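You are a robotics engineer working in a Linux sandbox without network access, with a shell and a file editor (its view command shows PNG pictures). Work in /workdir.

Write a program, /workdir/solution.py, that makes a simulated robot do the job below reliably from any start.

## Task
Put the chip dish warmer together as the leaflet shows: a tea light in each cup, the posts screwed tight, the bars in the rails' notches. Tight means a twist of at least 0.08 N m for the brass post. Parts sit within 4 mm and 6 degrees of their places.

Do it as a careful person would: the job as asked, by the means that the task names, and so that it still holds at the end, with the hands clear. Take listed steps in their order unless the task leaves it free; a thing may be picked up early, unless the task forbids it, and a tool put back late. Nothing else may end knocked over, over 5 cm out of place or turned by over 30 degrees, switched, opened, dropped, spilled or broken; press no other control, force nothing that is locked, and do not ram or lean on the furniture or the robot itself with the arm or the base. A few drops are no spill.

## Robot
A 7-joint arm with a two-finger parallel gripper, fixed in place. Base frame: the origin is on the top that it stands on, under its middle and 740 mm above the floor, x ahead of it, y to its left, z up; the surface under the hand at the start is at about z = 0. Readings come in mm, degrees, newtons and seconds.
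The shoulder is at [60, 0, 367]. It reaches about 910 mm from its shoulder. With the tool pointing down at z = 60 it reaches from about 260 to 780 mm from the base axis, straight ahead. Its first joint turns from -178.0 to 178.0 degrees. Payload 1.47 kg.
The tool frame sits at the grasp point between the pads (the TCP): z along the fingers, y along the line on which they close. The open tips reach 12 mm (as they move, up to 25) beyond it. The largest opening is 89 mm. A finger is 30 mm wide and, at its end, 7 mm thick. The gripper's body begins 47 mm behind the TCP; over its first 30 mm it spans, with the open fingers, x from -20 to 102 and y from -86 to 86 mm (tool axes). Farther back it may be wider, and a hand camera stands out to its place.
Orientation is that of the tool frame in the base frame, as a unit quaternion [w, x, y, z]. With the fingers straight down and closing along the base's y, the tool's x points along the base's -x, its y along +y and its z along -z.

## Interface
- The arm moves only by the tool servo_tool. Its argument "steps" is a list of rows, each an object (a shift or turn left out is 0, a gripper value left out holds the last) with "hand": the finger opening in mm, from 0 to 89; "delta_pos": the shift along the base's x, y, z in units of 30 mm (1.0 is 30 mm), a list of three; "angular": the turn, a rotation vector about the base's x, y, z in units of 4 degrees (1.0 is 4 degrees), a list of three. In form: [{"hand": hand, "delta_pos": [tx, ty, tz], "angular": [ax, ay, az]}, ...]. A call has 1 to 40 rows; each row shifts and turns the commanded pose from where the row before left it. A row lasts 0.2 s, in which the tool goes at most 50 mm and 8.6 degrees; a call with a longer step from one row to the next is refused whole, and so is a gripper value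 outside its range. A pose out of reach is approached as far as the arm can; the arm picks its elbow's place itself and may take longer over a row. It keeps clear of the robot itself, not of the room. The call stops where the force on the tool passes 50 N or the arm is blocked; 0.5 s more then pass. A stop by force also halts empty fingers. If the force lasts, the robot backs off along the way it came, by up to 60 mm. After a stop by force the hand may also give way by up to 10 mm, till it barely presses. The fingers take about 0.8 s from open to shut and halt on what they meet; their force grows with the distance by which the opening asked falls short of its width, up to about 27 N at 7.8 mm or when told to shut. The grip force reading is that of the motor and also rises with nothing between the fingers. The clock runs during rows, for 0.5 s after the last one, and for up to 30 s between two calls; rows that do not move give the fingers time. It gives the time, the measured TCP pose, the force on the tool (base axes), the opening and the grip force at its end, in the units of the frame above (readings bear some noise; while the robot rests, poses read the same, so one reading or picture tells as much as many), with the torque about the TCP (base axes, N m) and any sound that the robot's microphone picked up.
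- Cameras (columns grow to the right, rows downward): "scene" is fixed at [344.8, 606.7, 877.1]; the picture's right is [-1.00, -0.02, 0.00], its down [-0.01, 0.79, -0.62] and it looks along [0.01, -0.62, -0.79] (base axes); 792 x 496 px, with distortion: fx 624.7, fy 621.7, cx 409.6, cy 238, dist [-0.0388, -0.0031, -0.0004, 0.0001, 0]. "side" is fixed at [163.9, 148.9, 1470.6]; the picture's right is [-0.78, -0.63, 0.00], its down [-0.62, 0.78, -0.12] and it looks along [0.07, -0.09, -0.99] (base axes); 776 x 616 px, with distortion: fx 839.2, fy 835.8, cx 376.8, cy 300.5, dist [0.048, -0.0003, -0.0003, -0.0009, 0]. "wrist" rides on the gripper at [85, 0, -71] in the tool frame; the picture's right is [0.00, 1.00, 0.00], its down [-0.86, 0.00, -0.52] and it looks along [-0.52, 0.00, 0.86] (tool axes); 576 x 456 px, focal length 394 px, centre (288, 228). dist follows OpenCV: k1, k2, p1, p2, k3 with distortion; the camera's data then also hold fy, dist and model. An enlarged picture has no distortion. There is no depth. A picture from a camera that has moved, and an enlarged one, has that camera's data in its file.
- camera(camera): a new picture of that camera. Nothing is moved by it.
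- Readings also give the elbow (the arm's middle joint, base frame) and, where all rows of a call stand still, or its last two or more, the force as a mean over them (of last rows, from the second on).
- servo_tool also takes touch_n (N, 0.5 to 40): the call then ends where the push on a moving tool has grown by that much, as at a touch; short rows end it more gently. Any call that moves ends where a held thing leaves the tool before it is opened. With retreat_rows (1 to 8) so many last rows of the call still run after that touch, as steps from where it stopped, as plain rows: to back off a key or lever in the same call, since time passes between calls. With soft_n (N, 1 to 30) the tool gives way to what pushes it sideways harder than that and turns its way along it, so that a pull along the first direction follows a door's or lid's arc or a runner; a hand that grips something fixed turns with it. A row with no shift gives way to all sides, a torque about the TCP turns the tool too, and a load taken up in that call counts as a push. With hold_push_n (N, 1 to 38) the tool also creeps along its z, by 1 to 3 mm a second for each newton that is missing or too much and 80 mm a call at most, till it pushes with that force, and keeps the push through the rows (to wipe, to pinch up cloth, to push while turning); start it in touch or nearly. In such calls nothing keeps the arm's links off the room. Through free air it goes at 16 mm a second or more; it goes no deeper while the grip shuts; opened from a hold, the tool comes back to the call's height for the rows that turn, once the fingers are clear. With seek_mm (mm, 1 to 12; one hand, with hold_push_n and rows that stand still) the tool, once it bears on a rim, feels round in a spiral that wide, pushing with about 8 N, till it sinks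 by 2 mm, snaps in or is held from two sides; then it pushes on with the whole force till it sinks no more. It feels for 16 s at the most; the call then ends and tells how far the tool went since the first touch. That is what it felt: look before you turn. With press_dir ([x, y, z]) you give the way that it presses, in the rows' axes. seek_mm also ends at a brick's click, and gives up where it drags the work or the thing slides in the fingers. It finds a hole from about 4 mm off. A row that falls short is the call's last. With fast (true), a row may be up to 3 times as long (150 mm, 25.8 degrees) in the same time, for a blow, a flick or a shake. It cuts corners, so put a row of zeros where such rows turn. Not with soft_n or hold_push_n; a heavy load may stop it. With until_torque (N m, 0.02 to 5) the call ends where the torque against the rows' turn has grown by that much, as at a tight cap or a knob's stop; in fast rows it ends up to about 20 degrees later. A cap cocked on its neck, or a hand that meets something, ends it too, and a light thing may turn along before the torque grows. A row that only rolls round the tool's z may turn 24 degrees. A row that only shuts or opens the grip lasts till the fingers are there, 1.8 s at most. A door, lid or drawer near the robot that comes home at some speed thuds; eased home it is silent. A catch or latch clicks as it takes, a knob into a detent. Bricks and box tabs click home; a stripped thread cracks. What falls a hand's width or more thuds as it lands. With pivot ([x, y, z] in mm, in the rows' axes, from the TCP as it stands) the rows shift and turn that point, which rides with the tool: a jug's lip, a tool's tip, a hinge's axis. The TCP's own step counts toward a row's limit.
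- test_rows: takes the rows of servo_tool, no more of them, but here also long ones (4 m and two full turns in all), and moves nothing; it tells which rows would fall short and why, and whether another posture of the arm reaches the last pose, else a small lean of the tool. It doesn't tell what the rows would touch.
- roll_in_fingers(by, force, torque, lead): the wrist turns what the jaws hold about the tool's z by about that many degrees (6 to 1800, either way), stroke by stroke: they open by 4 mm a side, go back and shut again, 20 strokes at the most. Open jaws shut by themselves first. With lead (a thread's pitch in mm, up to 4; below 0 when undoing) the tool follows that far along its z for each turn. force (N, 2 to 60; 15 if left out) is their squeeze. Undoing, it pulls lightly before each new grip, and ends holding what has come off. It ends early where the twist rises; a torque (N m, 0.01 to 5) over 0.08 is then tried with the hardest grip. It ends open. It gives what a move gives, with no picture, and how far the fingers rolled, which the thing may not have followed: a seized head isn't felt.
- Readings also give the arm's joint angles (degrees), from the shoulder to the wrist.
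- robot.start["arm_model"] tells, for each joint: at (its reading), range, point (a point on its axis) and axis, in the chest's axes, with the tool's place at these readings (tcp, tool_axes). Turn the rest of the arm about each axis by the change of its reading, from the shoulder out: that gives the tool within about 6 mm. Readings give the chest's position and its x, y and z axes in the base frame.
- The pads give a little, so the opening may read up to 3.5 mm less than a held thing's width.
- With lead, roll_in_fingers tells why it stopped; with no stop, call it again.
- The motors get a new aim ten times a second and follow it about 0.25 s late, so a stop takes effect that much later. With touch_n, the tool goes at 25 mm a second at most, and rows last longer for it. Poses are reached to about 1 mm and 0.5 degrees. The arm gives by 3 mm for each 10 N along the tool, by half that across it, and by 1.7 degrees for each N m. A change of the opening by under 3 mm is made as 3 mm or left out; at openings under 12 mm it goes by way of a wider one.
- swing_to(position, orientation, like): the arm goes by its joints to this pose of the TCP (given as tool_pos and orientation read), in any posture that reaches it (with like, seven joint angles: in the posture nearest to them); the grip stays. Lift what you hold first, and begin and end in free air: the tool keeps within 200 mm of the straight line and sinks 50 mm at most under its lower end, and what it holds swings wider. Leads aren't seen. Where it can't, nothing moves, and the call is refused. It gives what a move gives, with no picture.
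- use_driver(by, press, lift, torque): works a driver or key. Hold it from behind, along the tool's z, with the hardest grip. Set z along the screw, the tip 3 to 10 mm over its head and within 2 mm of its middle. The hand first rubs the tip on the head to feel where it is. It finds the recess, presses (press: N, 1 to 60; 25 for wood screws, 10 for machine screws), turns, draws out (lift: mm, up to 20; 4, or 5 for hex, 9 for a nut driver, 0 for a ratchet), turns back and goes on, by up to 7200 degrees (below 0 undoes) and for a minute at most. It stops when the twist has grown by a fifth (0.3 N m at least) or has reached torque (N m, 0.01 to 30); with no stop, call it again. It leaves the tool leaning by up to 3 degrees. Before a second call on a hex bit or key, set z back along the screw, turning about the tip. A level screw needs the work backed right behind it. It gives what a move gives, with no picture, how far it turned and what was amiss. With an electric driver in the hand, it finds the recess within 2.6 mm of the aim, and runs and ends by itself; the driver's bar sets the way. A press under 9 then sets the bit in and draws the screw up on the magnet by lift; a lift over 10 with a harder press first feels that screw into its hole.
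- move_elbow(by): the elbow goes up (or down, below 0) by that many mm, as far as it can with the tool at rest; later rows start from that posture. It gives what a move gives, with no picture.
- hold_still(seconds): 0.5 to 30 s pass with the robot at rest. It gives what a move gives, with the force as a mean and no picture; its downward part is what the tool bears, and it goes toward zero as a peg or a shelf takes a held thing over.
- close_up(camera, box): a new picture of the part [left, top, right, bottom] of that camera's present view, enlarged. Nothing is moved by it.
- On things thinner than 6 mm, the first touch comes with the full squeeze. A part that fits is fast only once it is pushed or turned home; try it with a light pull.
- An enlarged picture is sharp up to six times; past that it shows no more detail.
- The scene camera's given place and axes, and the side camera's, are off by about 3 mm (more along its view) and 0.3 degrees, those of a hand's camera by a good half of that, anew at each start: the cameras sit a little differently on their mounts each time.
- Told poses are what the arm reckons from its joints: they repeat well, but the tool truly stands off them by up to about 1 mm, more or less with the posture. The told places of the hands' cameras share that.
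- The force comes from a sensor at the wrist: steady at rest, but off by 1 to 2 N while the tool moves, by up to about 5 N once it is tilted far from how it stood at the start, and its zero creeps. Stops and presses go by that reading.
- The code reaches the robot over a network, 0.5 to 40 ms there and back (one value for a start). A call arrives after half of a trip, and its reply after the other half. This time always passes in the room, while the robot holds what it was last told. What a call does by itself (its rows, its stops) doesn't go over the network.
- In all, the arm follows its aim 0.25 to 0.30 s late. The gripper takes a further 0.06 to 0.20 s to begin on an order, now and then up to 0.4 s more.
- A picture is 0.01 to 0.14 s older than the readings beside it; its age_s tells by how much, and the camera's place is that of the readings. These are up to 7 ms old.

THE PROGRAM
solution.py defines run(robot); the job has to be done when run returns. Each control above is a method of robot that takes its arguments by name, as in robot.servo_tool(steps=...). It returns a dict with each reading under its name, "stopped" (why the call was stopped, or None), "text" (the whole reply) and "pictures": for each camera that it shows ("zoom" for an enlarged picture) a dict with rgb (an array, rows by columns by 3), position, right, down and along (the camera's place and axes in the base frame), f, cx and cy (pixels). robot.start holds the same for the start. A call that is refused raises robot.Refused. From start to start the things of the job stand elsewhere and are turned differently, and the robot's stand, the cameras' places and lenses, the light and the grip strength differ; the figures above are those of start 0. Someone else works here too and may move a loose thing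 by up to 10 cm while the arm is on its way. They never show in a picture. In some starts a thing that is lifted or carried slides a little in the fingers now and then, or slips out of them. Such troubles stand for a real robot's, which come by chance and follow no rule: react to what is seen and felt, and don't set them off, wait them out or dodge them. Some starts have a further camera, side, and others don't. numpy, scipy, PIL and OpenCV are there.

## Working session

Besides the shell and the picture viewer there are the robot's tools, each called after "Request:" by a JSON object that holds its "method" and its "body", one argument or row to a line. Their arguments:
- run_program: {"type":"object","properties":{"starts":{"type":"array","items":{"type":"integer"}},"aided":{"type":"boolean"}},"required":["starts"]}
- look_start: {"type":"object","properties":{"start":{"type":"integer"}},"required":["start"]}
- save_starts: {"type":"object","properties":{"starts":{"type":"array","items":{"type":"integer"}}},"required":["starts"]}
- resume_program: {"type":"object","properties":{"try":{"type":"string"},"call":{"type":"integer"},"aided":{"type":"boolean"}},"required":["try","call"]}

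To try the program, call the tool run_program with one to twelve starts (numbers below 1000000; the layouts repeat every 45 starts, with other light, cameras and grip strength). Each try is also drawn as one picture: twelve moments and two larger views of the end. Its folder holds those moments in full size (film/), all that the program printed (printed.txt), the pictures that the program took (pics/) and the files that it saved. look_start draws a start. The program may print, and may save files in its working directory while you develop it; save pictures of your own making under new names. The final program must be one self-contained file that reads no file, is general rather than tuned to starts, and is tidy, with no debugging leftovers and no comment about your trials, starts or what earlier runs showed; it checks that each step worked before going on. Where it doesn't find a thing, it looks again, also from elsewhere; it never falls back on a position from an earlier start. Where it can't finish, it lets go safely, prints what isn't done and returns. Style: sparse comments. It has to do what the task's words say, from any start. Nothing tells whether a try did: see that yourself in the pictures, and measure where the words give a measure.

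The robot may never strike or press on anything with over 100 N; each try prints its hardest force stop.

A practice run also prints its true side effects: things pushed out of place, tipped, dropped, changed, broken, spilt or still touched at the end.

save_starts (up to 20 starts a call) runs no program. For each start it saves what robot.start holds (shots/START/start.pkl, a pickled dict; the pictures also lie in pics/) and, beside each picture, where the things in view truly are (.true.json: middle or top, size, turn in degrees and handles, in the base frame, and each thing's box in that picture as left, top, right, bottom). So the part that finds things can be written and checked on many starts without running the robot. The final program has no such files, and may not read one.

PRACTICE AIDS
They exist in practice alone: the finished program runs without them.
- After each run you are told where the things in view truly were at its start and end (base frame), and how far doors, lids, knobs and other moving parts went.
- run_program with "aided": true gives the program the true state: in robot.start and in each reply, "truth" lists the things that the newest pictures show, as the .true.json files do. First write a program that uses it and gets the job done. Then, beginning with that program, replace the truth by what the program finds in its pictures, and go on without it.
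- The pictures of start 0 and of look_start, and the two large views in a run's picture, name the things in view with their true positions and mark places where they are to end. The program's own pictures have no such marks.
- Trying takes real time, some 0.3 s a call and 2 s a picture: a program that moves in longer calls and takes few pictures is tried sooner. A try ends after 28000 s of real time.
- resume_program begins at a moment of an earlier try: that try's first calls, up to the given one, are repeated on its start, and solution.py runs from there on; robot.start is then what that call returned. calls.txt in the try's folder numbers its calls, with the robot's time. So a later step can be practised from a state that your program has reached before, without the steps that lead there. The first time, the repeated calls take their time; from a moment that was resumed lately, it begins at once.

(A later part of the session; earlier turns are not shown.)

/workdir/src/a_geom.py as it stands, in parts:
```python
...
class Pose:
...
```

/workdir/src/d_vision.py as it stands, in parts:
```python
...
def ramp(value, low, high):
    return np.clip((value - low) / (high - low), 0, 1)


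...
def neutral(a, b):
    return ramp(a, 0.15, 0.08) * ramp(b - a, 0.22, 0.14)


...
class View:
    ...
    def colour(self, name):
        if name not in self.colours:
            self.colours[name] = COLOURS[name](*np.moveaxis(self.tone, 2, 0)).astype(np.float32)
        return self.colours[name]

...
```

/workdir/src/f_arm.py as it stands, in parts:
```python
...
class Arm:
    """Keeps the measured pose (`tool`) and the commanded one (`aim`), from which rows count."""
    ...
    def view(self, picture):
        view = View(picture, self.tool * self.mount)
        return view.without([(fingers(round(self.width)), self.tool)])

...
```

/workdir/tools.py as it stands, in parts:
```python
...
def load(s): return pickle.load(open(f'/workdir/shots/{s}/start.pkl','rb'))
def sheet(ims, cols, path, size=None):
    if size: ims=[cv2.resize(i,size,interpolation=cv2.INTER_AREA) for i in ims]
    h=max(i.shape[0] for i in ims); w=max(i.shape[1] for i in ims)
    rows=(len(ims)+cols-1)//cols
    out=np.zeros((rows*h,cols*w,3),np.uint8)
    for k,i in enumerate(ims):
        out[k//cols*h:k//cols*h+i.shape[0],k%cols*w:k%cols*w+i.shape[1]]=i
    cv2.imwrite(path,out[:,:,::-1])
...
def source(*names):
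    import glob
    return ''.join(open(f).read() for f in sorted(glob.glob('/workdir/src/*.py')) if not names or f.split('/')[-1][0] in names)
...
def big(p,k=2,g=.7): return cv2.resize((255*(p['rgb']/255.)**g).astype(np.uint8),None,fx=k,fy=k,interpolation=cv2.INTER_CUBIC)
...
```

```bash
cd /workdir && cat src/d_vision.py src/e_room.py src/f_arm.py
```

```text
# ---------------------------------------------------------------- vision

def ramp(value, low, high):
    return np.clip((value - low) / (high - low), 0, 1)


def cross2(a, b):
    return a[..., 0] * b[..., 1] - a[..., 1] * b[..., 0]


def sample(image, uv):
    uv = np.asarray(uv, np.float32)
    return cv2.remap(image, uv[..., 0], uv[..., 1], cv2.INTER_LINEAR, borderMode=cv2.BORDER_REPLICATE)


def stencil(size, outlines):
    mask = np.zeros(size, np.uint8)
    for uv in outlines:
        hull = cv2.convexHull(np.round(np.clip(uv, -9000, 9000) * 16).astype(np.int32))
        cv2.fillConvexPoly(mask, hull, 1, shift=4)
    return mask


def grown(mask, by):
    return cv2.dilate(mask, cv2.getStructuringElement(cv2.MORPH_ELLIPSE, (2 * by + 1, 2 * by + 1)))


def camera_of(picture):
    axes = np.column_stack([picture[k] for k in ("right", "down", "along")])
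    return Pose(picture["position"], Rotation.from_matrix(axes).as_matrix())


def neutral(a, b):
    return ramp(a, 0.15, 0.08) * ramp(b - a, 0.22, 0.14)


# Each takes a pixel's log brightness, log red/green and log green/blue, and gives 0 to 1.
COLOURS = {
    "red": lambda light, a, b: ramp(a - b, 0.05, 0.25) * ramp(a, 0.15, 0.3),
    "brass": lambda light, a, b: ramp(b - 0.3 * a, 0.42, 0.65),
    "pale": lambda light, a, b: neutral(a, b) * ramp(light, 4.1, 4.5),
    "dark": lambda light, a, b: np.maximum(neutral(a, b) * ramp(light, 5.2, 4.9),
                                           ramp(light + 1.5 * b, 4.25, 3.95) * ramp(a, -0.12, -0.04)),
    "wood": lambda light, a, b: ramp(a, 0.05, 0.15) * ramp(b, 0.08, 0.2),
}


class View:
    """One picture with its camera; `open` marks the pixels that nothing known hides."""

    def __init__(self, picture, camera, cast=(0.08, 0.11)):
        self.camera = camera
        self.focal = np.array([picture["f"], picture.get("fy", picture["f"])], float)
        self.centre = np.array([picture["cx"], picture["cy"]], float) - 0.5
        self.dist = picture.get("dist")
        self.rgb = cv2.GaussianBlur(picture["rgb"].astype(np.float32), (0, 0), 0.8)
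        logs = np.log(self.rgb + 6)
        self.tone = np.dstack([logs.mean(2), logs[..., 0] - logs[..., 1] - cast[0],
                               logs[..., 1] - logs[..., 2] - cast[1]]).astype(np.float32)
        self.open = np.zeros(logs.shape[:2], np.float32)
        self.open[2:-2, 2:-2] = 1
        self.colours = {}

    def project(self, points):
        c = self.camera.local(points)
        xy = c[..., :2] / np.maximum(c[..., 2:], 5.0)
        if self.dist is not None:
            r2 = np.minimum((xy ** 2).sum(-1, keepdims=True), 1.5)
            xy = xy * (1 + r2 * (self.dist[0] + r2 * self.dist[1]))
        return xy * self.focal + self.centre

    def without(self, placed, margin=2):
        """The same view with these (shape, pose) pairs blanked out."""
        outlines = []
        for shape, pose in placed:
            for solid in shape.solids:
                points = pose(solid.corners)
                if self.camera.local(points)[:, 2].min() < 20:
                    points = pose(solid.skin(max(10, shape.radius / 15)))
                    points = points[self.camera.local(points)[:, 2] > 20]
                if len(points):
                    outlines.append(self.project(points))
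        view = copy.copy(self)
        view.open = self.open * (1 - grown(stencil(self.open.shape, outlines), margin))
        return view

    def sees(self, points):
        return sample(self.open, self.project(points)[None])[0] > 0.99

    def colour(self, name):
        if name not in self.colours:
            self.colours[name] = COLOURS[name](*np.moveaxis(self.tone, 2, 0)).astype(np.float32)
        return self.colours[name]

    def at_height(self, point, z):
        """The point at height z that shows in the same place."""
        ray = point - self.camera.p
        return self.camera.p + ray * (z - self.camera.p[2]) / ray[2]


def outline(shape, pose, view):
    """Points on the visible edges, their outward normals in the picture and which lie on the silhouette."""
    marks = shape.marks if pose.local(view.camera.p)[2] > 0 else []
    loops = []
    for corners in shape.hulls + marks:
        points = pose(corners)
        uv = view.project(points)
        order = cv2.convexHull(uv.astype(np.float32), returnPoints=False).ravel()
        loops.append((points[order], uv[order]))
    found = []
    for i, (points, uv) in enumerate(loops):
        side = np.roll(uv, -1, 0) - uv
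        along = np.roll(points, -1, 0) - points
        ends = np.concatenate([[0], np.cumsum(np.linalg.norm(along, axis=1))])
        step = np.clip(ends[-1] / 70, 0.8, 3)
        at = np.arange(step / 2, max(ends[-1], step), step)
        k = np.minimum(np.searchsorted(ends, at, side="right"), len(points)) - 1
        spots = points[k] + unit(along[k]) * (at - ends[k])[:, None]
        normals = unit(side[k])[:, ::-1] * [1, -1]
        keep = view.sees(spots)
        if i < len(shape.hulls):
            beyond = view.project(spots) + normals
            low, high = beyond.min(0), beyond.max(0)
            for j, (_, other) in enumerate(loops[:len(shape.hulls)]):
                if j != i and (other.min(0) < high).all() and (other.max(0) > low).all():
                    keep &= (cross2(np.roll(other, -1, 0) - other, beyond[:, None] - other) < 0).any(1)
        found.append((spots[keep], normals[keep], np.full(keep.sum(), i < len(shape.hulls))))
    return [np.concatenate(column) for column in zip(*found)]


def edge_offsets(shape, pose, view, reach):
    """For each outline point: how it moves with the pose, how far off the picture's edge is, and its strength."""
    spots, normals, outer = outline(shape, pose, view)
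    if len(spots) == 0:
        return np.zeros((0, 6)), np.zeros(0), np.zeros(0)
    c = view.camera.local(spots)
    scale = view.focal[0] / c[:, 2]
    span = int(np.clip(2 * reach * np.median(scale), 3, 40))
    steps = np.arange(-span - 3, span + 4)
    uv = view.project(spots)[:, None] + normals[:, None] * steps[:, None]
    tone, member, rgb = (sample(image, uv) for image in (view.tone, view.colour(shape.colour), view.rgb))
    jump = np.linalg.norm((tone[:, 4:-2] - tone[:, 2:-4]) * [1.0, 2.0, 1.5], axis=2)
    leaving = np.clip(member[:, :-6] + member[:, 1:-5] - member[:, 5:-1] - member[:, 6:], 0, 2) / 2
    strength = jump / (jump + 0.2) * np.where(outer[:, None], 0.3 + 0.7 * leaving, 0.6)
    strength *= sample(view.open, uv[:, 3:-3])
    steps = steps[3:-3]
    width = np.maximum(reach * scale, 1.2)[:, None]
    k = np.clip((strength * np.exp(-0.5 * (steps / width) ** 2)).argmax(1), 1, len(steps) - 2)
    rows = np.arange(len(k))
    weight = strength[rows, k]
    slope = np.linalg.norm(rgb[:, 4:-2] - rgb[:, 2:-4], axis=2)
    k = np.clip(k + np.argmax([slope[rows, k + d] for d in (-1, 0, 1)], axis=0) - 1, 1, len(steps) - 2)
    before, peak, after = (slope[rows, k + d] for d in (-1, 0, 1))
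    fine = np.clip((after - before) / np.maximum(2 * (2 * peak - before - after), 1e-6), -0.5, 0.5)
    push = np.column_stack([normals, -(normals * c[:, :2]).sum(1) / c[:, 2]]) @ view.camera.R.T
    return np.hstack([push, np.radians(np.cross(spots - pose.p, push))]), (steps[k] + fine) / scale, weight


def fit(shape, start, views, slack, frame=np.eye(3), reach=4.0):
    """Pulls the shape's outline onto the edges in the views. `slack` says how far the pose may stray
    from `start` along and about the axes of `frame`. Returns a score from 0 to 1 and the pose."""
    axes = np.kron(np.eye(2), frame)
    prior = axes @ np.diag(1 / np.array(slack, float) ** 2) @ axes.T
    pose = start
    for width in np.geomspace(reach, 0.5, 7):
        J, offset, strength = map(np.concatenate, zip(*[edge_offsets(shape, pose, v, width) for v in views]))
        if len(offset) < 12:
            return 0.0, start
        strayed = np.concatenate([pose.p - start.p, turn_vector(pose.R @ start.R.T)])
        step = np.zeros(6)
        for spread in (width, width / 2, width / 3):
            weight = strength / (1 + ((offset - J @ step) / max(spread, 0.35)) ** 2) ** 2 / max(width, 1.0) ** 2
            step = np.linalg.solve(J.T * weight @ J + prior, J.T * weight @ offset - prior @ strayed)
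        pose = Pose(pose.p + step[:3], turn(step[3:]) @ pose.R)
    return float(np.mean(strength * np.exp(-0.5 * ((offset - J @ step) / 0.7) ** 2))), pose


def best_fit(shape, starts, views, slack, **options):
    return max((fit(shape, start, views, slack, **options) for start in starts), key=lambda found: found[0])


def filled(shape, pose, views):
    """The share of the silhouette that has the shape's colour, and the largest share of it in one view."""
    hits = seen = share = 0.0
    for view in views:
        outlines = [view.project(pose(h)) for h in shape.hulls]
        area = stencil(view.open.shape, outlines) * view.open
        hits, seen = hits + (area * view.colour(shape.colour)).sum(), seen + area.sum()
        share = max(share, view.sees(pose(np.vstack(shape.hulls))).mean())
    return hits / max(seen, 1.0), share


def blotches(view, colour, footprint, yaws, frame, extent, count, around=None):
    """Level poses in `frame` at which a patch of this colour has the footprint's outline."""
    cell = 2.0
    u, v = np.meshgrid(np.arange(*extent[:2], cell), np.arange(*extent[2:], cell))
    uv = view.project(frame(np.dstack([u, v, 0 * u])))
    known = sample(view.open, uv)
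    if known.sum() < 100:
        return []
    left, top, width, height = cv2.boundingRect((known > 0).astype(np.uint8))
    u, v, uv, known = (a[top:top + height, left:left + width] for a in (u, v, uv, known))
    inner = sample(view.colour(colour), uv)
    outer = 1 - inner if around is None else sample(view.colour(around), uv)
    inner, outer = (a * known + 0.5 * (1 - known) for a in (inner, outer))
    half = int(max(np.linalg.norm(f[:, :2], axis=1).max() for f in footprint) / cell) + 9
    best, best_yaw = np.zeros_like(inner), np.zeros_like(inner)
    for yaw in yaws:
        inside = stencil((2 * half + 1,) * 2, [flat(0, 0, 0, yaw)(f)[:, :2] / cell + half for f in footprint])
        rim = grown(inside, 7) - grown(inside, 3)
        means = [cv2.filter2D(image - 0.5, -1, (k / k.sum()).astype(np.float32), borderType=cv2.BORDER_CONSTANT) + 0.5
                 for image, k in ((inner, inside), (outer, rim))]
        score = means[0] * means[1]
        best_yaw[score > best] = yaw
        best = np.maximum(best, score)
    found = []
    while len(found) < count and best.max() > 0.3:
        k = np.unravel_index(best.argmax(), best.shape)
        spot = flat(u[k], v[k], 0, best_yaw[k])
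        found.append(frame * spot)
        cv2.circle(best, (int(k[1]), int(k[0])), 6, 0, -1)
        best *= 1 - grown(stencil(best.shape, [(spot(f)[:, :2] - (u[0, 0], v[0, 0])) / cell for f in footprint]), 3)
    return found


# ---------------------------------------------------------------- the room

class Thing:
    """A part; `seat` is its pose on the plate once it is installed."""

    def __init__(self, shape, pose):
        self.shape, self.pose, self.seat, self.views, self.failures = shape, pose, None, [], 0


class Room:
    def __init__(self, plate):
        self.plate = Thing(PLATE, plate)
        self.board = Pose((*plate.p[:2], BOARD_TOP), plate.R)
        self.things = []

    def move_plate(self, pose):
        self.plate.pose = pose
        for thing in self.things:
            if thing.seat:
                thing.pose = pose * thing.seat

    def loose(self, shape):
        return [t for t in self.things if t.shape is shape and not t.seat]

    def placed(self, skip=()):
        return [(t.shape, t.pose) for t in [self.plate] + self.things if t not in skip]

    def fixtures(self):
        return [(STAND, Pose()), (LEAFLET, self.board * LEAFLET_PLACE), (WALL, self.board)]

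    def support(self, point):
        for shape, pose in ((PLATE, self.plate.pose), (BOARD, self.board)):
            if shape.solids[0].distance(pose.local(point) * [1, 1, 0] - Z) < 0:
                return pose.p[2]
        return TABLE_TOP

    def distance(self, points, skip=(), ground=True):
        """From each point to the nearest obstacle, up to 40 mm."""
        free = np.minimum(points[:, 2] - TABLE_TOP if ground else 40, np.full(len(points), 40.0))
        span = Box(*np.stack([points.min(0), points.max(0)], 1).ravel())
        for shape, pose in self.placed(skip) + self.fixtures() + [(BOARD, self.board)] * ground:
            if span.distance(pose.p) < shape.radius + 40:
                local = pose.local(points)
                close = ((local > shape.bounds.low - 40) & (local < shape.bounds.high + 40)).all(1)
                if close.any():
                    free[close] = np.minimum(free[close], shape.distance(local[close]))
        return free

    def clearance(self, tools, width, skip=()):
        """The least spare room round the hand at these poses."""
        skin, needed = hand_skin(round(width))
        return (self.distance(np.vstack([t(skin) for t in tools]), skip) - np.tile(needed, len(tools))).min()


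def strain(tool):
    """How awkward a pose is for the arm; infinite where it is out of reach."""
    wrist = tool((0, 0, -246)) - SHOULDER
    radius, span, twist = across(wrist), np.linalg.norm(wrist), abs(twist_of(tool))
    if radius < 190 or span > 690 or twist > 140 or tool.R[2, 2] > -0.4:
        return math.inf
    return (max(0, 270 - radius) / 25) ** 2 + (max(0, span - 600) / 40) ** 2 + (twist / 75) ** 2


def arc(start, goal, wound, height, bulge):
    """Poses that go round the robot from start to goal, not under `height` and `bulge` farther out."""
    a, b = start.p - SHOULDER, goal.p - SHOULDER
    sweep = wrap(heading(b) - heading(a))
    spin = sweep + twist_of(goal) - wound
    tilt = turn_vector(turn(Z, -spin) @ goal.R @ start.R.T)
    length = math.hypot(math.radians(sweep) * (max(across(a), across(b)) + bulge), across(b) - across(a))
    n = int(max(length / 47, math.hypot(spin, np.linalg.norm(tilt)) / 8)) + 1
    poses = []
    for t in np.linspace(0, 1, n + 1):
        p = turn(Z, heading(a) + t * sweep) @ X * (across(a) + t * (across(b) - across(a)) + bulge) + SHOULDER
        p[2] = max(height, start.p[2] + t * (goal.p[2] - start.p[2]))
        poses.append(Pose(p, turn(Z, t * spin) @ turn(tilt, t) @ start.R))
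    return [Pose((*poses[0].p[:2], start.p[2]), start.R)] + poses + [Pose((*goal.p[:2], poses[-1].p[2]), goal.R), goal]


def in_steps(start, path, mm, degrees=8.4):
    poses = []
    for a, b in zip([start] + path, path):
        shift, spin = b.p - a.p, turn_vector(b.R @ a.R.T)
        n = math.ceil(max(np.linalg.norm(shift) / mm, np.linalg.norm(spin) / degrees) - 1e-3)
        poses += [Pose(a.p + shift * k / n, turn(spin, k / n) @ a.R) for k in range(1, n + 1)]
    return poses


# ---------------------------------------------------------------- the arm

class Arm:
    """Keeps the measured pose (`tool`) and the commanded one (`aim`), from which rows count."""

    def __init__(self, robot):
        self.robot = robot
        self.note(robot.start)
        self.aim = self.tool
        self.mount = self.tool.inv() * camera_of(robot.start["pictures"]["wrist"])

    def note(self, reply):
        w, x, y, z = reply["orientation"]
        self.tool = Pose(reply["tool_pos"], Rotation.from_quat([x, y, z, w]).as_matrix())
        self.width, self.force = reply["gripper_width"], np.array(reply["wrist_force"])
        self.reply = reply

    def wound(self):
        """The twist, unwrapped by the last joint where the camera faces the robot."""
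        twist, joint = twist_of(self.tool), self.reply["joint angles"][6]
        return twist if abs(twist) < 150 else wrap(twist + joint) - joint

    def rows(self, poses):
        return [{"delta_pos": list((b.p - a.p) / 30), "angular": list(turn_vector(b.R @ a.R.T) / 4)}
                for a, b in zip([self.aim] + poses, poses)]

    def follow(self, path, step=49.0, hand=None, **options):
        """Runs through the poses; returns why it stopped short, or None."""
        poses = in_steps(self.aim, path, step) or [self.aim]
        for first in range(0, len(poses), 40):
            part = poses[first:first + 40]
            rows = self.rows(part)
            if hand is not None:
                rows[0]["hand"] = float(hand)
            self.note(self.robot.servo_tool(steps=rows, **options))
            stopped = self.reply["stopped"] or next((k for k in self.reply if k.startswith("out of reach")), None)
            if stopped and "row's line" in stopped:
                way = unit(part[-1].p - self.aim.p)
                self.aim = Pose(part[-1].p + way * (way @ (self.tool.p - part[-1].p)), part[-1].R)
            else:
                self.aim = self.tool if stopped else part[-1]
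            if stopped:
                return stopped
        return None

    def grip(self, width):
        return self.follow([], hand=width)

    def picture(self):
        return self.robot.camera(camera="wrist")["pictures"]["wrist"]

    def view(self, picture):
        view = View(picture, self.tool * self.mount)
        return view.without([(fingers(round(self.width)), self.tool)])

    def calibrate(self, pictures):
        """Corrects the camera's place from pictures of the open fingers."""
        views = [View(picture, self.mount) for picture in pictures]
        unused = Shape("", None, mirrored(15, 50, 70, -40, -3) + [Box(5, 15, -60, 60, -40, -22)])
        views = [view.without([(unused, Pose())], 0) for view in views]
        score, seen = fit(OPEN_TIPS, Pose(), views, (3, 3, 3, 0.01, 0.01, 0.01))
        if score > 0.2:
            self.mount = self.mount.shifted(-seen.p)
        return score > 0.2
```

```bash
cd /workdir && cat src/g_find.py src/h_job.py dev_survey.py tools.py t8.py
```

```text
# ---------------------------------------------------------------- finding things

def find_plate(view):
    """Rough poses of the plate, with its y axis toward the robot."""
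    found = blotches(view.without([(STAND, Pose())]), "dark", PLATE.hulls, range(0, 180, 3), flat(0, 0, PLATE_TOP),
                     (-200, 800, -600, 600), 3, around="wood")
    return [p if p.local(SHOULDER)[1] > 0 else p.turned(Z, 180) for p in found]


FOOTPRINTS = {CUP: ([circle(22, 0)], [0]), LIGHT: ([circle(18, 0)], [0]),
              POST: ([rectangle(-24, 24, -10, 10, 0)], range(0, 180, 15)),
              RAIL: ([rectangle(-124, 124, -10, 10, 0)], range(0, 180, 3)),
              BAR: ([rectangle(-76, 76, -6, 6, 0)], range(0, 180, 4))}
ATTITUDES = {CUP: [np.eye(3)], LIGHT: [np.eye(3)], POST: [turn(Y, 90), turn(Y, -90), np.eye(3)],
             RAIL: [np.eye(3)], BAR: [np.eye(3), turn(X, 90)]}
SHOWING = {LIGHT: 9.5 * Z, POST: -7.5 * Z, RAIL: 5 * Z}
COUNTS = {RAIL: 2, BAR: 4, CUP: 3, POST: 4, LIGHT: 3}


LEVEL, TILTED, FREE = (8, 8, 0.5, 0.1, 0.1, 8), (8, 8, 1.5, 4, 4, 8), (3, 3, 3, 6, 6, 6)


def resting_poses(shape, spot, view, room):
    """The ways in which the shape may rest so as to show at this spot, each with its slack."""
    middle = SHOWING.get(shape, np.zeros(3))
    local = room.board.local(spot.p) * [1, 1, 0]
    gaps = np.concatenate([local - BOARD.bounds.high, BOARD.bounds.low - local])[[0, 1, 3, 4]]
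    outward = room.board.R @ (X, Y, -X, -Y)[gaps.argmax()]
    rests = [(np.eye(3), room.support(spot.p), LEVEL)]
    if abs(gaps.max()) < 32:
        rests = [(np.eye(3), BOARD_TOP, LEVEL), (np.eye(3), TABLE_TOP, LEVEL),
                 (turn(np.cross(Z, outward), 23), BOARD_TOP - 3, TILTED)]
    poses = []
    for attitude, (tilt, ground, slack) in itertools.product(ATTITUDES[shape], rests):
        R = tilt @ spot.R @ attitude
        height = ground - (shape.corners @ attitude[2]).min() + (R @ middle)[2]
        poses.append((Pose(view.at_height(spot.p, height) - R @ middle, R), slack))
    return poses


def fit_resting(shape, starts, views):
    """The best fit from these starts; a pose that isn't level has to fit clearly better."""
    def attempt(start, slack, reach=4.0):
        score, pose = fit(shape, start, views, slack, reach=reach)
        return score * {LEVEL: 1.0, TILTED: 0.92, FREE: 0.85}[slack], pose, slack

    best = max((attempt(*start) for start in starts), key=first)
    if shape in (BAR, RAIL, POST):
        length = best[1].R[:, 2 if shape is POST else 0] * shape.radius
        best = max([best] + [attempt(best[1].shifted(k * length), best[2]) for k in (-0.3, -0.15, 0.15, 0.3)], key=first)
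    return max(best, attempt(best[1], FREE, 2.0), key=first)[:2]


def plausible(shape, score, pose, views, room):
    fill, share = filled(shape, pose, views)
    foot = pose(shape.corners)[:, 2].min()
    return score > 0.2 and fill > 0.5 and share > 0.45 and TABLE_TOP - 7 < foot < room.support(pose.p) + 14


def overlap(shape, pose, thing):
    return (thing.shape.distance(thing.pose.local(pose(shape.skin))) < -3).mean() > 0.03 or (
        np.linalg.norm(pose.p - thing.pose.p) < 12)


def detect(shape, views, room, others, extent=(-540, 540, -230, 340)):
    """Things of this shape in the views that are none of the others, the clearest first."""
    footprint, yaws = FOOTPRINTS[shape]
    frame = room.board.shifted((19 if shape is LIGHT else 10) * Z)
    spots, fits = [], []
    for view in views:
        for spot in blotches(view, shape.colour, footprint, yaws, frame, extent, COUNTS[shape] + 2):
            if any(np.linalg.norm(spot.p - done) < 10 for done in spots):
                continue
            useful = [v for v in views if v is view or v.sees(spot(np.vstack(footprint))).any()]
            score, pose = fit_resting(shape, resting_poses(shape, spot, view, room), useful)
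            if plausible(shape, score, pose, useful, room):
                fits.append((score, pose, useful))
                spots.append(spot.p)
    found = []
    for score, pose, useful in sorted(fits, key=lambda f: -f[0]):
        if not any(overlap(shape, pose, other) for other in others + found):
            found.append(Thing(shape, pose))
            found[-1].views, found[-1].score = useful, score
    return found


# ---------------------------------------------------------------- the job

class Job:
    def __init__(self, robot):
        self.robot, self.arm, self.room, self.load = robot, Arm(robot), None, None

    def route(self, goal, width):
        """The lowest path to the goal on which the hand and its load stay clear."""
        arm, room = self.arm, self.room

        def spare(tools):
            if not self.load:
                return room.clearance(tools, width)
            thing, held = self.load
            skin = held(thing.shape.skin)
            return min(room.clearance(tools, width, [thing]),
                       room.distance(np.vstack([t(skin) for t in tools]), [thing]).min())

        wanted = min(12, spare([arm.aim]) - 1, spare([goal]) - 1)
        lowest = min(arm.aim.p[2], goal.p[2])
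        for rise, bulge in sorted(itertools.product((0, 25, 50, 80, 120, 170, 240), (0, 30, 70, 130)), key=sum):
            path = arc(arm.aim, goal, arm.wound(), lowest + rise, bulge)
            if spare(in_steps(arm.aim, path, 25)) >= wanted:
                return path
        raise Setback("no clear way")

    def travel(self, goal, hand=None):
        stopped = self.arm.follow(self.route(goal, max(hand or 0, self.arm.width)), hand=hand)
        if stopped:
            raise Setback(stopped)

    def look_at(self, point, distance, twist=0.0):
        """A view of the point from as straight above as the arm can take it."""
        options = []
        for lean, side in itertools.product(range(25, -31, -5), (0, -30, 30, -60, 60, -90, 90)):
            R = facing(heading(point - SHOULDER) + twist + side, lean)
            tool = Pose(point - R @ self.arm.mount((0, 0, distance)), R)
            options.append((strain(tool) + abs(lean - 20) / 20 + abs(side) / 60, tool))
        for cost, tool in sorted(options, key=lambda option: option[0]):
            if cost < math.inf and self.room.clearance([tool], 89) > 15:
                self.travel(tool, hand=89)
                return self.arm.picture()
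        raise Setback("no place to look from")

import pickle
def run(robot):
    job=Job(robot); arm=job.arm
    pic=robot.start['pictures']['scene']
    job.room=room=Room(find_plate(View(pic,camera_of(pic)))[0])
    out=[]
    for u,v,d in ((300,110,340),(300,-60,340),(0,0,320),(-280,-60,340),(-280,90,340)):
        try:
            p=job.look_at(room.board((u,v,0)),d)
            out.append((p,arm.tool.p,arm.tool.R,arm.width)); r=arm.reply
            print(u,v,r['time'],r['tool_pos'],np.round(arm.tool.p-arm.aim.p,1),r['joint angles'],round(twist_of(arm.tool)))
        except Setback as e: print('setback',u,v,e,arm.reply['joint angles'])
    pickle.dump((robot.start,out),open('survey.pkl','wb'))
import pickle, json, numpy as np, cv2
def load(s): return pickle.load(open(f'/workdir/shots/{s}/start.pkl','rb'))
def sheet(ims, cols, path, size=None):
    if size: ims=[cv2.resize(i,size,interpolation=cv2.INTER_AREA) for i in ims]
    h=max(i.shape[0] for i in ims); w=max(i.shape[1] for i in ims)
    rows=(len(ims)+cols-1)//cols
    out=np.zeros((rows*h,cols*w,3),np.uint8)
    for k,i in enumerate(ims):
        out[k//cols*h:k//cols*h+i.shape[0],k%cols*w:k%cols*w+i.shape[1]]=i
    cv2.imwrite(path,out[:,:,::-1])
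def truth(s):
    T={}
    for c in ('scene','side','wrist'):
        for t in json.load(open(f'/workdir/shots/{s}/pics/000_{c}.true.json'))['things']:
            T[(t['name'],tuple(t['centre']))]=t
    return list(T.values())
def proj(p,P):
    d=np.asarray(P,float)-p['position']; z=d@p['along']; x=d@p['right']/z; y=d@p['down']/z
    if 'dist' in p:
        k1,k2,p1,p2,k3=p['dist']; r=x*x+y*y; g=1+r*(k1+r*(k2+r*k3))
        x,y=x*g+2*p1*x*y+p2*(r+2*x*x), y*g+p1*(r+2*y*y)+2*p2*x*y
    return np.stack([p['f']*x+p['cx'],p.get('fy',p['f'])*y+p['cy']],-1)
def ortho(p,x0,x1,y0,y1,z,res):
    X,Y=np.meshgrid(np.arange(x0,x1,res),np.arange(y1,y0,-res))
    uv=proj(p,np.stack([X,Y,X*0+z],-1)).astype(np.float32)
    return cv2.remap(p['rgb'],uv[...,0],uv[...,1],cv2.INTER_LINEAR)
def loadpic(f):
    p={k:(np.array(v) if isinstance(v,list) else v) for k,v in json.load(open(f[:-4]+'.json')).items()}
    p['rgb']=cv2.imread(f)[:,:,::-1].copy(); return p
def ortho2(p,o,yaw,u0,u1,v0,v1,z,res,grid=10):
    U,V=np.meshgrid(np.arange(u0,u1,res),np.arange(v1,v0,-res)); c,s=np.cos(np.radians(yaw)),np.sin(np.radians(yaw))
    uv=proj(p,np.stack([o[0]+c*U-s*V,o[1]+s*U+c*V,U*0+z],-1)).astype(np.float32)
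    im=cv2.remap(p['rgb'],uv[...,0],uv[...,1],cv2.INTER_LINEAR)
    if grid:
        for u in range(int(np.ceil(u0/grid))*grid,int(u1),grid):
            x=int(round((u-u0)/res)); cv2.line(im,(x,0),(x,8),(0,255,255),1)
            if u%(grid*2)==0: cv2.putText(im,str(u),(x-8,20),0,.35,(0,255,255),1)
        for v in range(int(np.ceil(v0/grid))*grid,int(v1),grid):
            y=int(round((v1-v)/res)); cv2.line(im,(0,y),(8,y),(0,255,255),1)
            if v%(grid*2)==0: cv2.putText(im,str(v),(10,y+4),0,.35,(0,255,255),1)
    return im
def ray(p,u,v):
    d=p['along']+p['right']*(u-p['cx'])/p['f']+p['down']*(v-p['cy'])/p.get('fy',p['f']); return d/np.linalg.norm(d)
def tri(obs):
    A=np.zeros((3,3));b=np.zeros(3)
    for p,u,v in obs:
        d=ray(p,u,v); M=np.eye(3)-np.outer(d,d); A+=M; b+=M@p['position']
    return np.linalg.solve(A,b)
def onz(p,u,v,z):
    d=ray(p,u,v); return p['position']+d*(z-p['position'][2])/d[2]
def source(*names):
    import glob
    return ''.join(open(f).read() for f in sorted(glob.glob('/workdir/src/*.py')) if not names or f.split('/')[-1][0] in names)
def draw(G,im,view,shape,pose,col=(0,255,255),k=2,step=1.5):
    sp,n,o=G['outline'](shape,pose,view,step)
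    for u,v in view.project(sp): cv2.circle(im,(int(((u+.5)*k-.5)*8),int(((v+.5)*k-.5)*8)),4,col,-1,cv2.LINE_AA,3)
def big(p,k=2,g=.7): return cv2.resize((255*(p['rgb']/255.)**g).astype(np.uint8),None,fx=k,fy=k,interpolation=cv2.INTER_CUBIC)
def build(*extra):
    open('/workdir/solution.py','w').write(source()+''.join(open('/workdir/'+e).read() for e in extra))
from tools import *
G={}; exec(source(),G); globals().update(G)
import time,sys,glob
NAME={'candle cup':CUP,'tea light':LIGHT,'brass post':POST,'notched rail':RAIL,'grid bar':BAR}
ims=[]
for f in sys.argv[1:]:
    s=int(f.split('start')[1]); st,out=pickle.load(open(f+'/survey.pkl','rb'))
    class R: start=st
    arm=Arm(R); arm.calibrate([o[0] for o in out]); vs=[]
    for p,tp,tR,w in out: arm.tool=Pose(tp,tR); arm.width=w; vs.append(arm.view(p).without([(STAND,Pose())]))
    pic=st['pictures']['scene']; pl=find_plate(View(pic,camera_of(pic)))[0]
    sc,pl=fit(PLATE,pl,vs,(10,10,.3,.1,.1,3),reach=10); room=Room(pl); sb,b=fit(BOARD,room.board,vs,(10,10,.1,.1,.1,2))
    print('== start',s,'plate',pl.p.round(1),round(heading(pl.R[:,0]),2),round(sc,2),'board',room.board.local(b.p).round(1),round(sb,2))
    vs=[v.without(room.placed()) for v in vs]; T=truth(s%45); vs0=vs
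    for sh in COUNTS:
        t=time.time(); found=detect(sh,vs,room,room.things); line=''
        for th in found:
            tt=min([x for x in T if NAME[x['name']] is sh],key=lambda x:np.linalg.norm(x['centre']-th.pose.p)); e=th.pose.p-tt['centre']
            tilt=angle_between(th.pose.R[:,2],Z); h=wrap(heading(th.pose.R[:,2])-tt['yaw']-90) if sh is POST else 0
            line+=f" [{th.score:.2f} f{filled(sh,th.pose,th.views)[0]:.2f} e{np.linalg.norm(e[:2]):.1f},{e[2]:.1f} t{tilt:.0f}/{tt['tilt']}"+"]"
        print(f'{sh.name:9s}{time.time()-t:4.1f}s',line); room.things+=found[:COUNTS[sh]]
    for o,v in zip(out,vs0):
        im=big(o[0],1,.7)
        for th in room.things: 
            sp=outline(th.shape,th.pose,v)[0]
            for u,w in v.project(sp): cv2.circle(im,(int(u+.5),int(w+.5)),0,(0,255,255),-1)
        ims.append(im)
sheet(ims[:15],5,'v/a.png',(480,380))
```

View /workdir/start0/pics/000_scene.png

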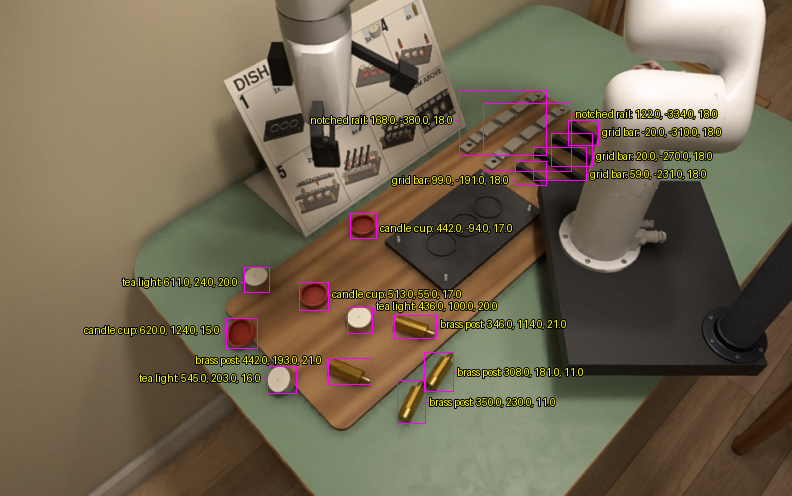

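```bash
cd /workdir && python3 t8.py runs/013_start1 runs/013_start8 runs/013_start33
```

```text
== start 1 plate [ 226.7 -127.8   23.8] 45.05 0.28 board [-0.1  2.5 -0. ] 0.38
rail      6.7s  [0.52 f0.97 e1.0,-0.2 t0/0] [0.47 f0.91 e0.6,-0.5 t0/0] [0.29 f0.74 e49.7,-0.6 t0/0] [0.25 f0.71 e143.2,-0.2 t0/0] [0.22 f0.67 e98.1,-0.3 t0/0] [0.21 f0.52 e93.4,-0.4 t0/0]
bar       3.7s  [0.60 f0.88 e0.6,-0.5 t0/0] [0.58 f0.86 e0.9,-0.6 t0/0] [0.58 f0.88 e1.4,-0.3 t0/0] [0.57 f0.86 e0.8,-0.2 t0/0] [0.32 f0.86 e273.4,-10.3 t0/0] [0.27 f0.65 e29.2,-0.1 t0/0] [0.27 f0.72 e32.8,-0.2 t0/0] [0.22 f0.68 e59.3,-0.0 t0/0] [0.21 f0.54 e59.8,-0.1 t0/0]
cup       0.5s  [0.44 f0.94 e1.2,0.1 t0/0] [0.36 f0.90 e1.1,0.1 t0/0] [0.27 f0.87 e1.1,0.0 t0/0]
post      3.3s  [0.47 f0.78 e0.8,0.1 t90/90] [0.46 f0.67 e1.4,-0.0 t90/90] [0.41 f0.73 e1.3,0.2 t90/90] [0.32 f0.59 e15.0,0.2 t90/90]
tea light 0.5s  [0.63 f1.00 e0.8,1.7 t3/0] [0.56 f1.00 e0.6,-0.5 t0/0] [0.54 f0.99 e1.5,-1.2 t33/34]
== start 8 plate [249.9 220.   24.1] 89.84 0.31 board [-0.3  2.  -0. ] 0.39
rail      5.9s  [0.45 f0.99 e1.0,-0.1 t0/0] [0.45 f0.99 e0.7,0.1 t0/0] [0.29 f0.84 e100.2,-10.0 t0/0]
bar       3.4s  [0.56 f0.89 e1.5,0.0 t90/90] [0.51 f0.86 e0.8,0.0 t0/0] [0.47 f0.89 e0.4,0.2 t0/0] [0.42 f0.93 e1.1,-0.2 t0/0] [0.25 f0.66 e39.6,0.2 t0/0]
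cup       0.4s  [0.44 f0.96 e0.9,-0.0 t0/0] [0.32 f0.89 e0.8,-0.0 t0/0] [0.30 f0.81 e1.3,0.0 t0/0]
post      2.8s  [0.51 f0.82 e0.5,0.5 t90/90] [0.47 f0.73 e0.6,0.2 t90/90] [0.46 f0.86 e2.1,-3.9 t90/104]
tea light 0.3s  [0.53 f1.00 e0.7,-0.3 t0/0] [0.51 f1.00 e0.6,-0.3 t0/0] [0.51 f1.00 e0.5,-0.3 t0/0]
== start 33 plate [261.5 -91.   24. ] 45.14 0.25 board [-2.3  2.1 -0. ] 0.3
rail      6.5s  [0.49 f0.97 e1.5,-0.3 t0/0] [0.39 f0.95 e2.8,-1.8 t18/19] [0.28 f0.73 e93.6,-0.3 t0/0]
bar       3.9s  [0.59 f0.88 e2.6,-0.3 t0/0] [0.56 f0.86 e1.7,-0.3 t0/0] [0.54 f0.84 e2.5,-0.1 t0/0] [0.47 f0.86 e2.0,0.1 t0/0] [0.22 f0.68 e399.5,0.9 t90/0]
cup       0.5s  [0.42 f0.92 e1.5,-2.2 t24/25] [0.31 f0.95 e1.5,-0.1 t0/0] [0.23 f0.78 e1.8,-1.5 t4/0]
post      3.4s  [0.51 f0.82 e1.7,0.1 t90/90] [0.46 f0.71 e1.7,0.3 t90/90] [0.44 f0.80 e1.4,0.0 t90/90]
tea light 0.4s  [0.52 f0.99 e2.4,-0.5 t0/0] [0.51 f0.99 e2.1,-0.6 t0/0] [0.48 f1.00 e1.7,-0.4 t3/0]
```

```bash
cd /workdir && cat > t10.py <<'E'
from tools import *
G={}; exec(source(),G); globals().update(G)
ims=[]
for s in (1,8,33):
    st,out=pickle.load(open(f'runs/013_start{s}/survey.pkl','rb'))
    class R: start=st
    arm=Arm(R)
    for p,tp,tR,w in out[:2]:
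        arm.tool=Pose(tp,tR); v=arm.view(p)
        ims.append(big(p,1,.8)); ims.append((np.dstack([v.colour('brass')]*3)*255).astype(np.uint8))
sheet(ims,4,'v/a.png',(480,380))
E
python3 t10.py
```

```text
(no output)
```

View /workdir/v/a.png

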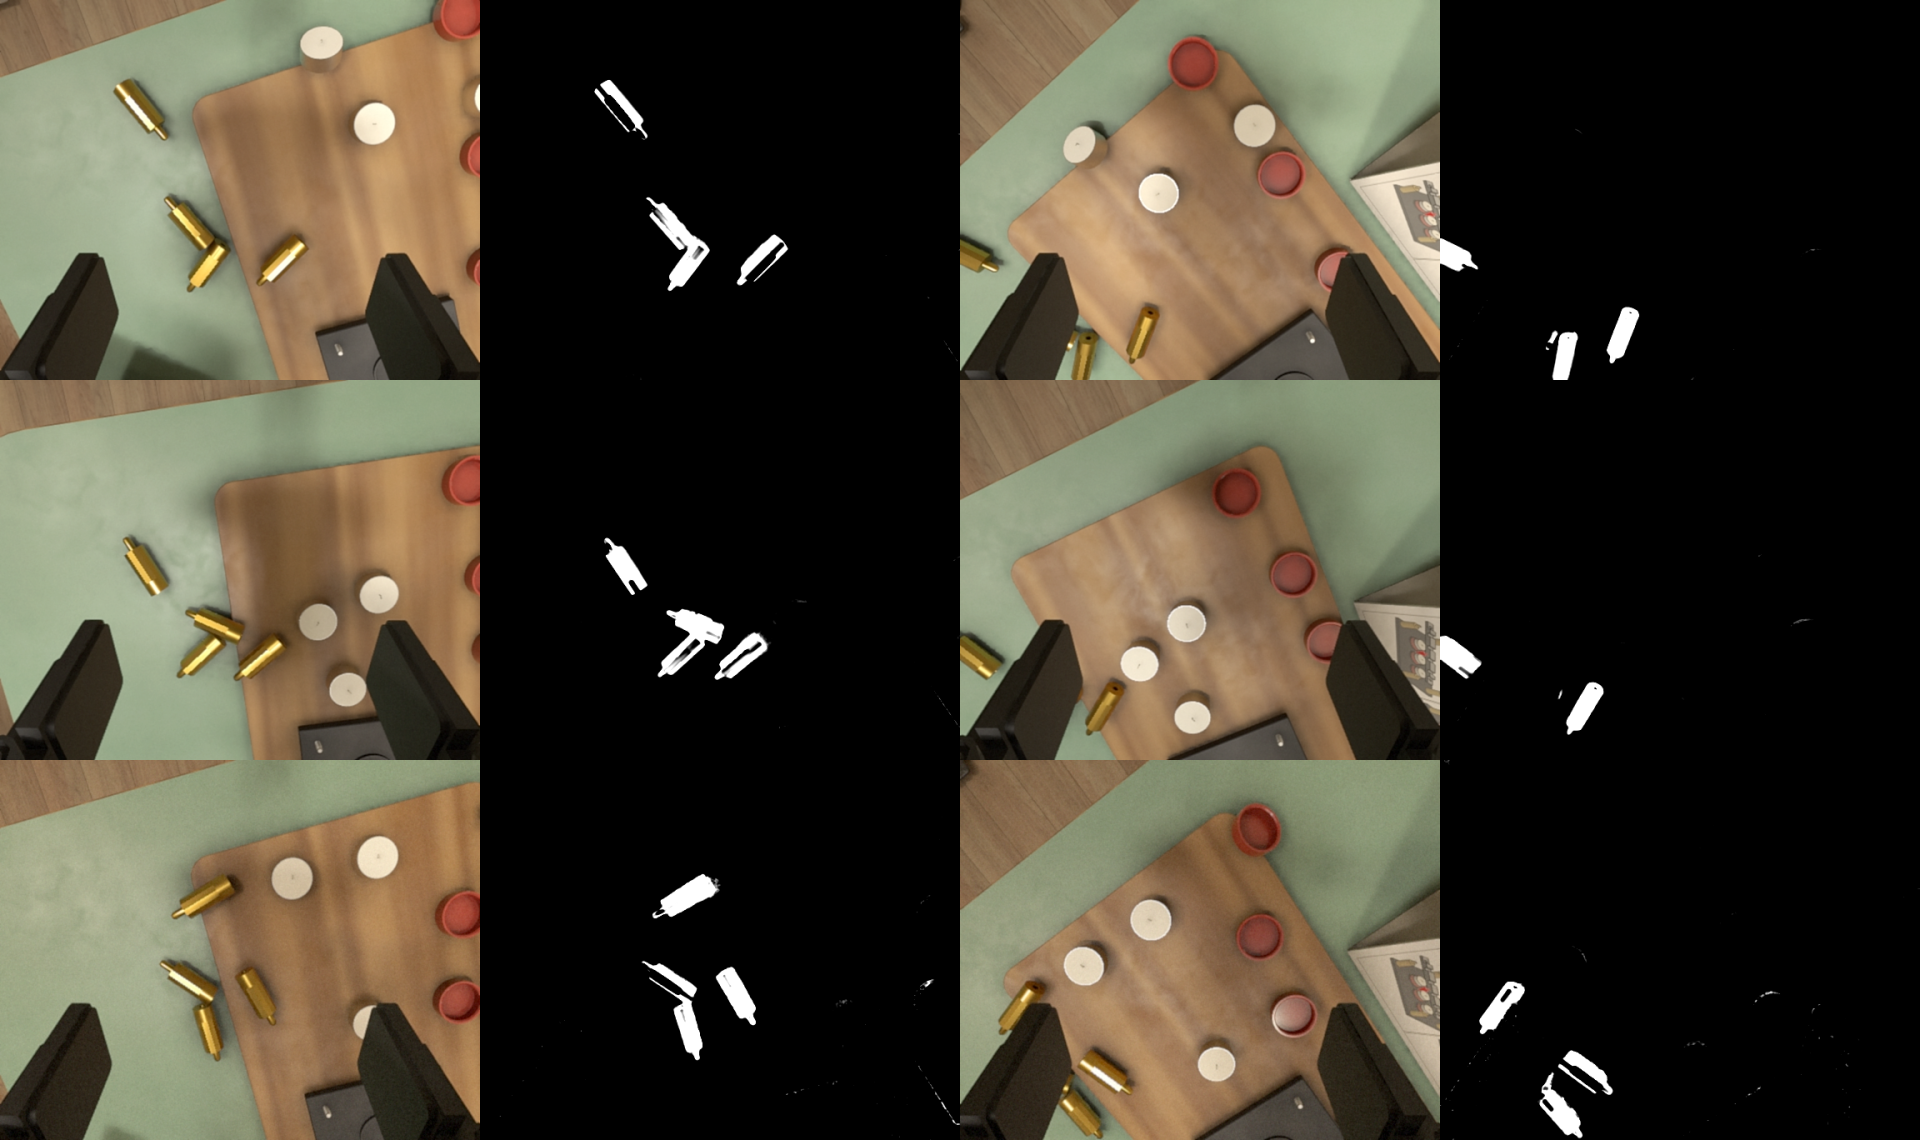

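```bash
cd /workdir && python3 - <<'E'
s=open('src/d_vision.py').read()
s=s.replace('''def neutral(a, b):
    return ramp(a, 0.15, 0.08) * ramp(b - a, 0.22, 0.14)
''','''def neutral(a, b):
    return ramp(a, 0.15, 0.08) * ramp(b - a, 0.22, 0.14)


def brass(light, a, b):
    """Yellow, and the highlights that it encloses."""
    yellow = ramp(b - 0.3 * a, 0.42, 0.65)
    enclosed = cv2.morphologyEx(yellow, cv2.MORPH_CLOSE, np.ones((25, 25), np.uint8))
    return np.maximum(yellow, enclosed * np.maximum(ramp(light, 5.15, 5.3), ramp(b - a, 0.25, 0.4)))
''').replace('''    "brass": lambda light, a, b: ramp(b - 0.3 * a, 0.42, 0.65),''','''    "brass": brass,''')
open('src/d_vision.py','w').write(s)
E
python3 t10.py; python3 t8.py runs/013_* | grep -E "post|==" ; python3 t10.py
```

```text
== start 1 plate [ 226.7 -127.8   23.8] 45.05 0.28 board [-0.1  2.5 -0. ] 0.38
post      3.2s  [0.47 f0.84 e0.7,0.1 t90/90] [0.46 f0.84 e1.4,-0.0 t90/90] [0.45 f0.83 e1.2,0.2 t90/90] [0.42 f0.75 e0.2,-0.0 t90/90] [0.33 f0.75 e15.0,0.2 t90/90]
== start 20 plate [250.4 225.7  24.1] 90.09 0.23 board [-5.1  1.5 -0. ] 0.39
post      3.6s  [0.50 f0.89 e0.8,0.2 t90/90] [0.47 f0.91 e0.5,0.3 t111/111] [0.37 f0.83 e1.6,-0.7 t90/86] [0.30 f0.86 e0.8,0.1 t90/90]
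== start 23 plate [249.9 120.2  24.2] 90.17 0.37 board [ 0.5  1.9 -0. ] 0.38
post      3.2s  [0.62 f0.86 e1.3,0.1 t90/90] [0.55 f0.84 e0.3,0.3 t90/90] [0.53 f0.85 e1.2,-0.1 t90/90] [0.47 f0.89 e0.9,-0.1 t90/90]
== start 33 plate [261.5 -91.   24. ] 45.14 0.25 board [-2.3  2.1 -0. ] 0.3
post      3.5s  [0.52 f0.85 e1.7,0.1 t90/90] [0.46 f0.82 e1.7,0.3 t90/90] [0.43 f0.85 e1.3,-0.0 t90/90] [0.37 f0.75 e1.8,0.2 t90/90]
== start 5 plate [261.6 -92.3  24. ] 44.88 0.33 board [-0.7  3.1 -0. ] 0.34
post      3.6s  [0.53 f0.87 e1.1,-0.4 t0/0] [0.49 f0.89 e0.5,0.0 t90/90] [0.42 f0.85 e0.2,0.3 t90/90] [0.42 f0.89 e1.3,-1.7 t69/75]
== start 8 plate [249.9 220.   24.1] 89.84 0.31 board [-0.3  2.  -0. ] 0.39
post      2.8s  [0.51 f0.84 e0.6,0.2 t90/90] [0.51 f0.88 e0.5,0.5 t90/90] [0.50 f0.79 e0.6,0.2 t90/90] [0.47 f0.90 e2.1,-3.9 t90/104]
```

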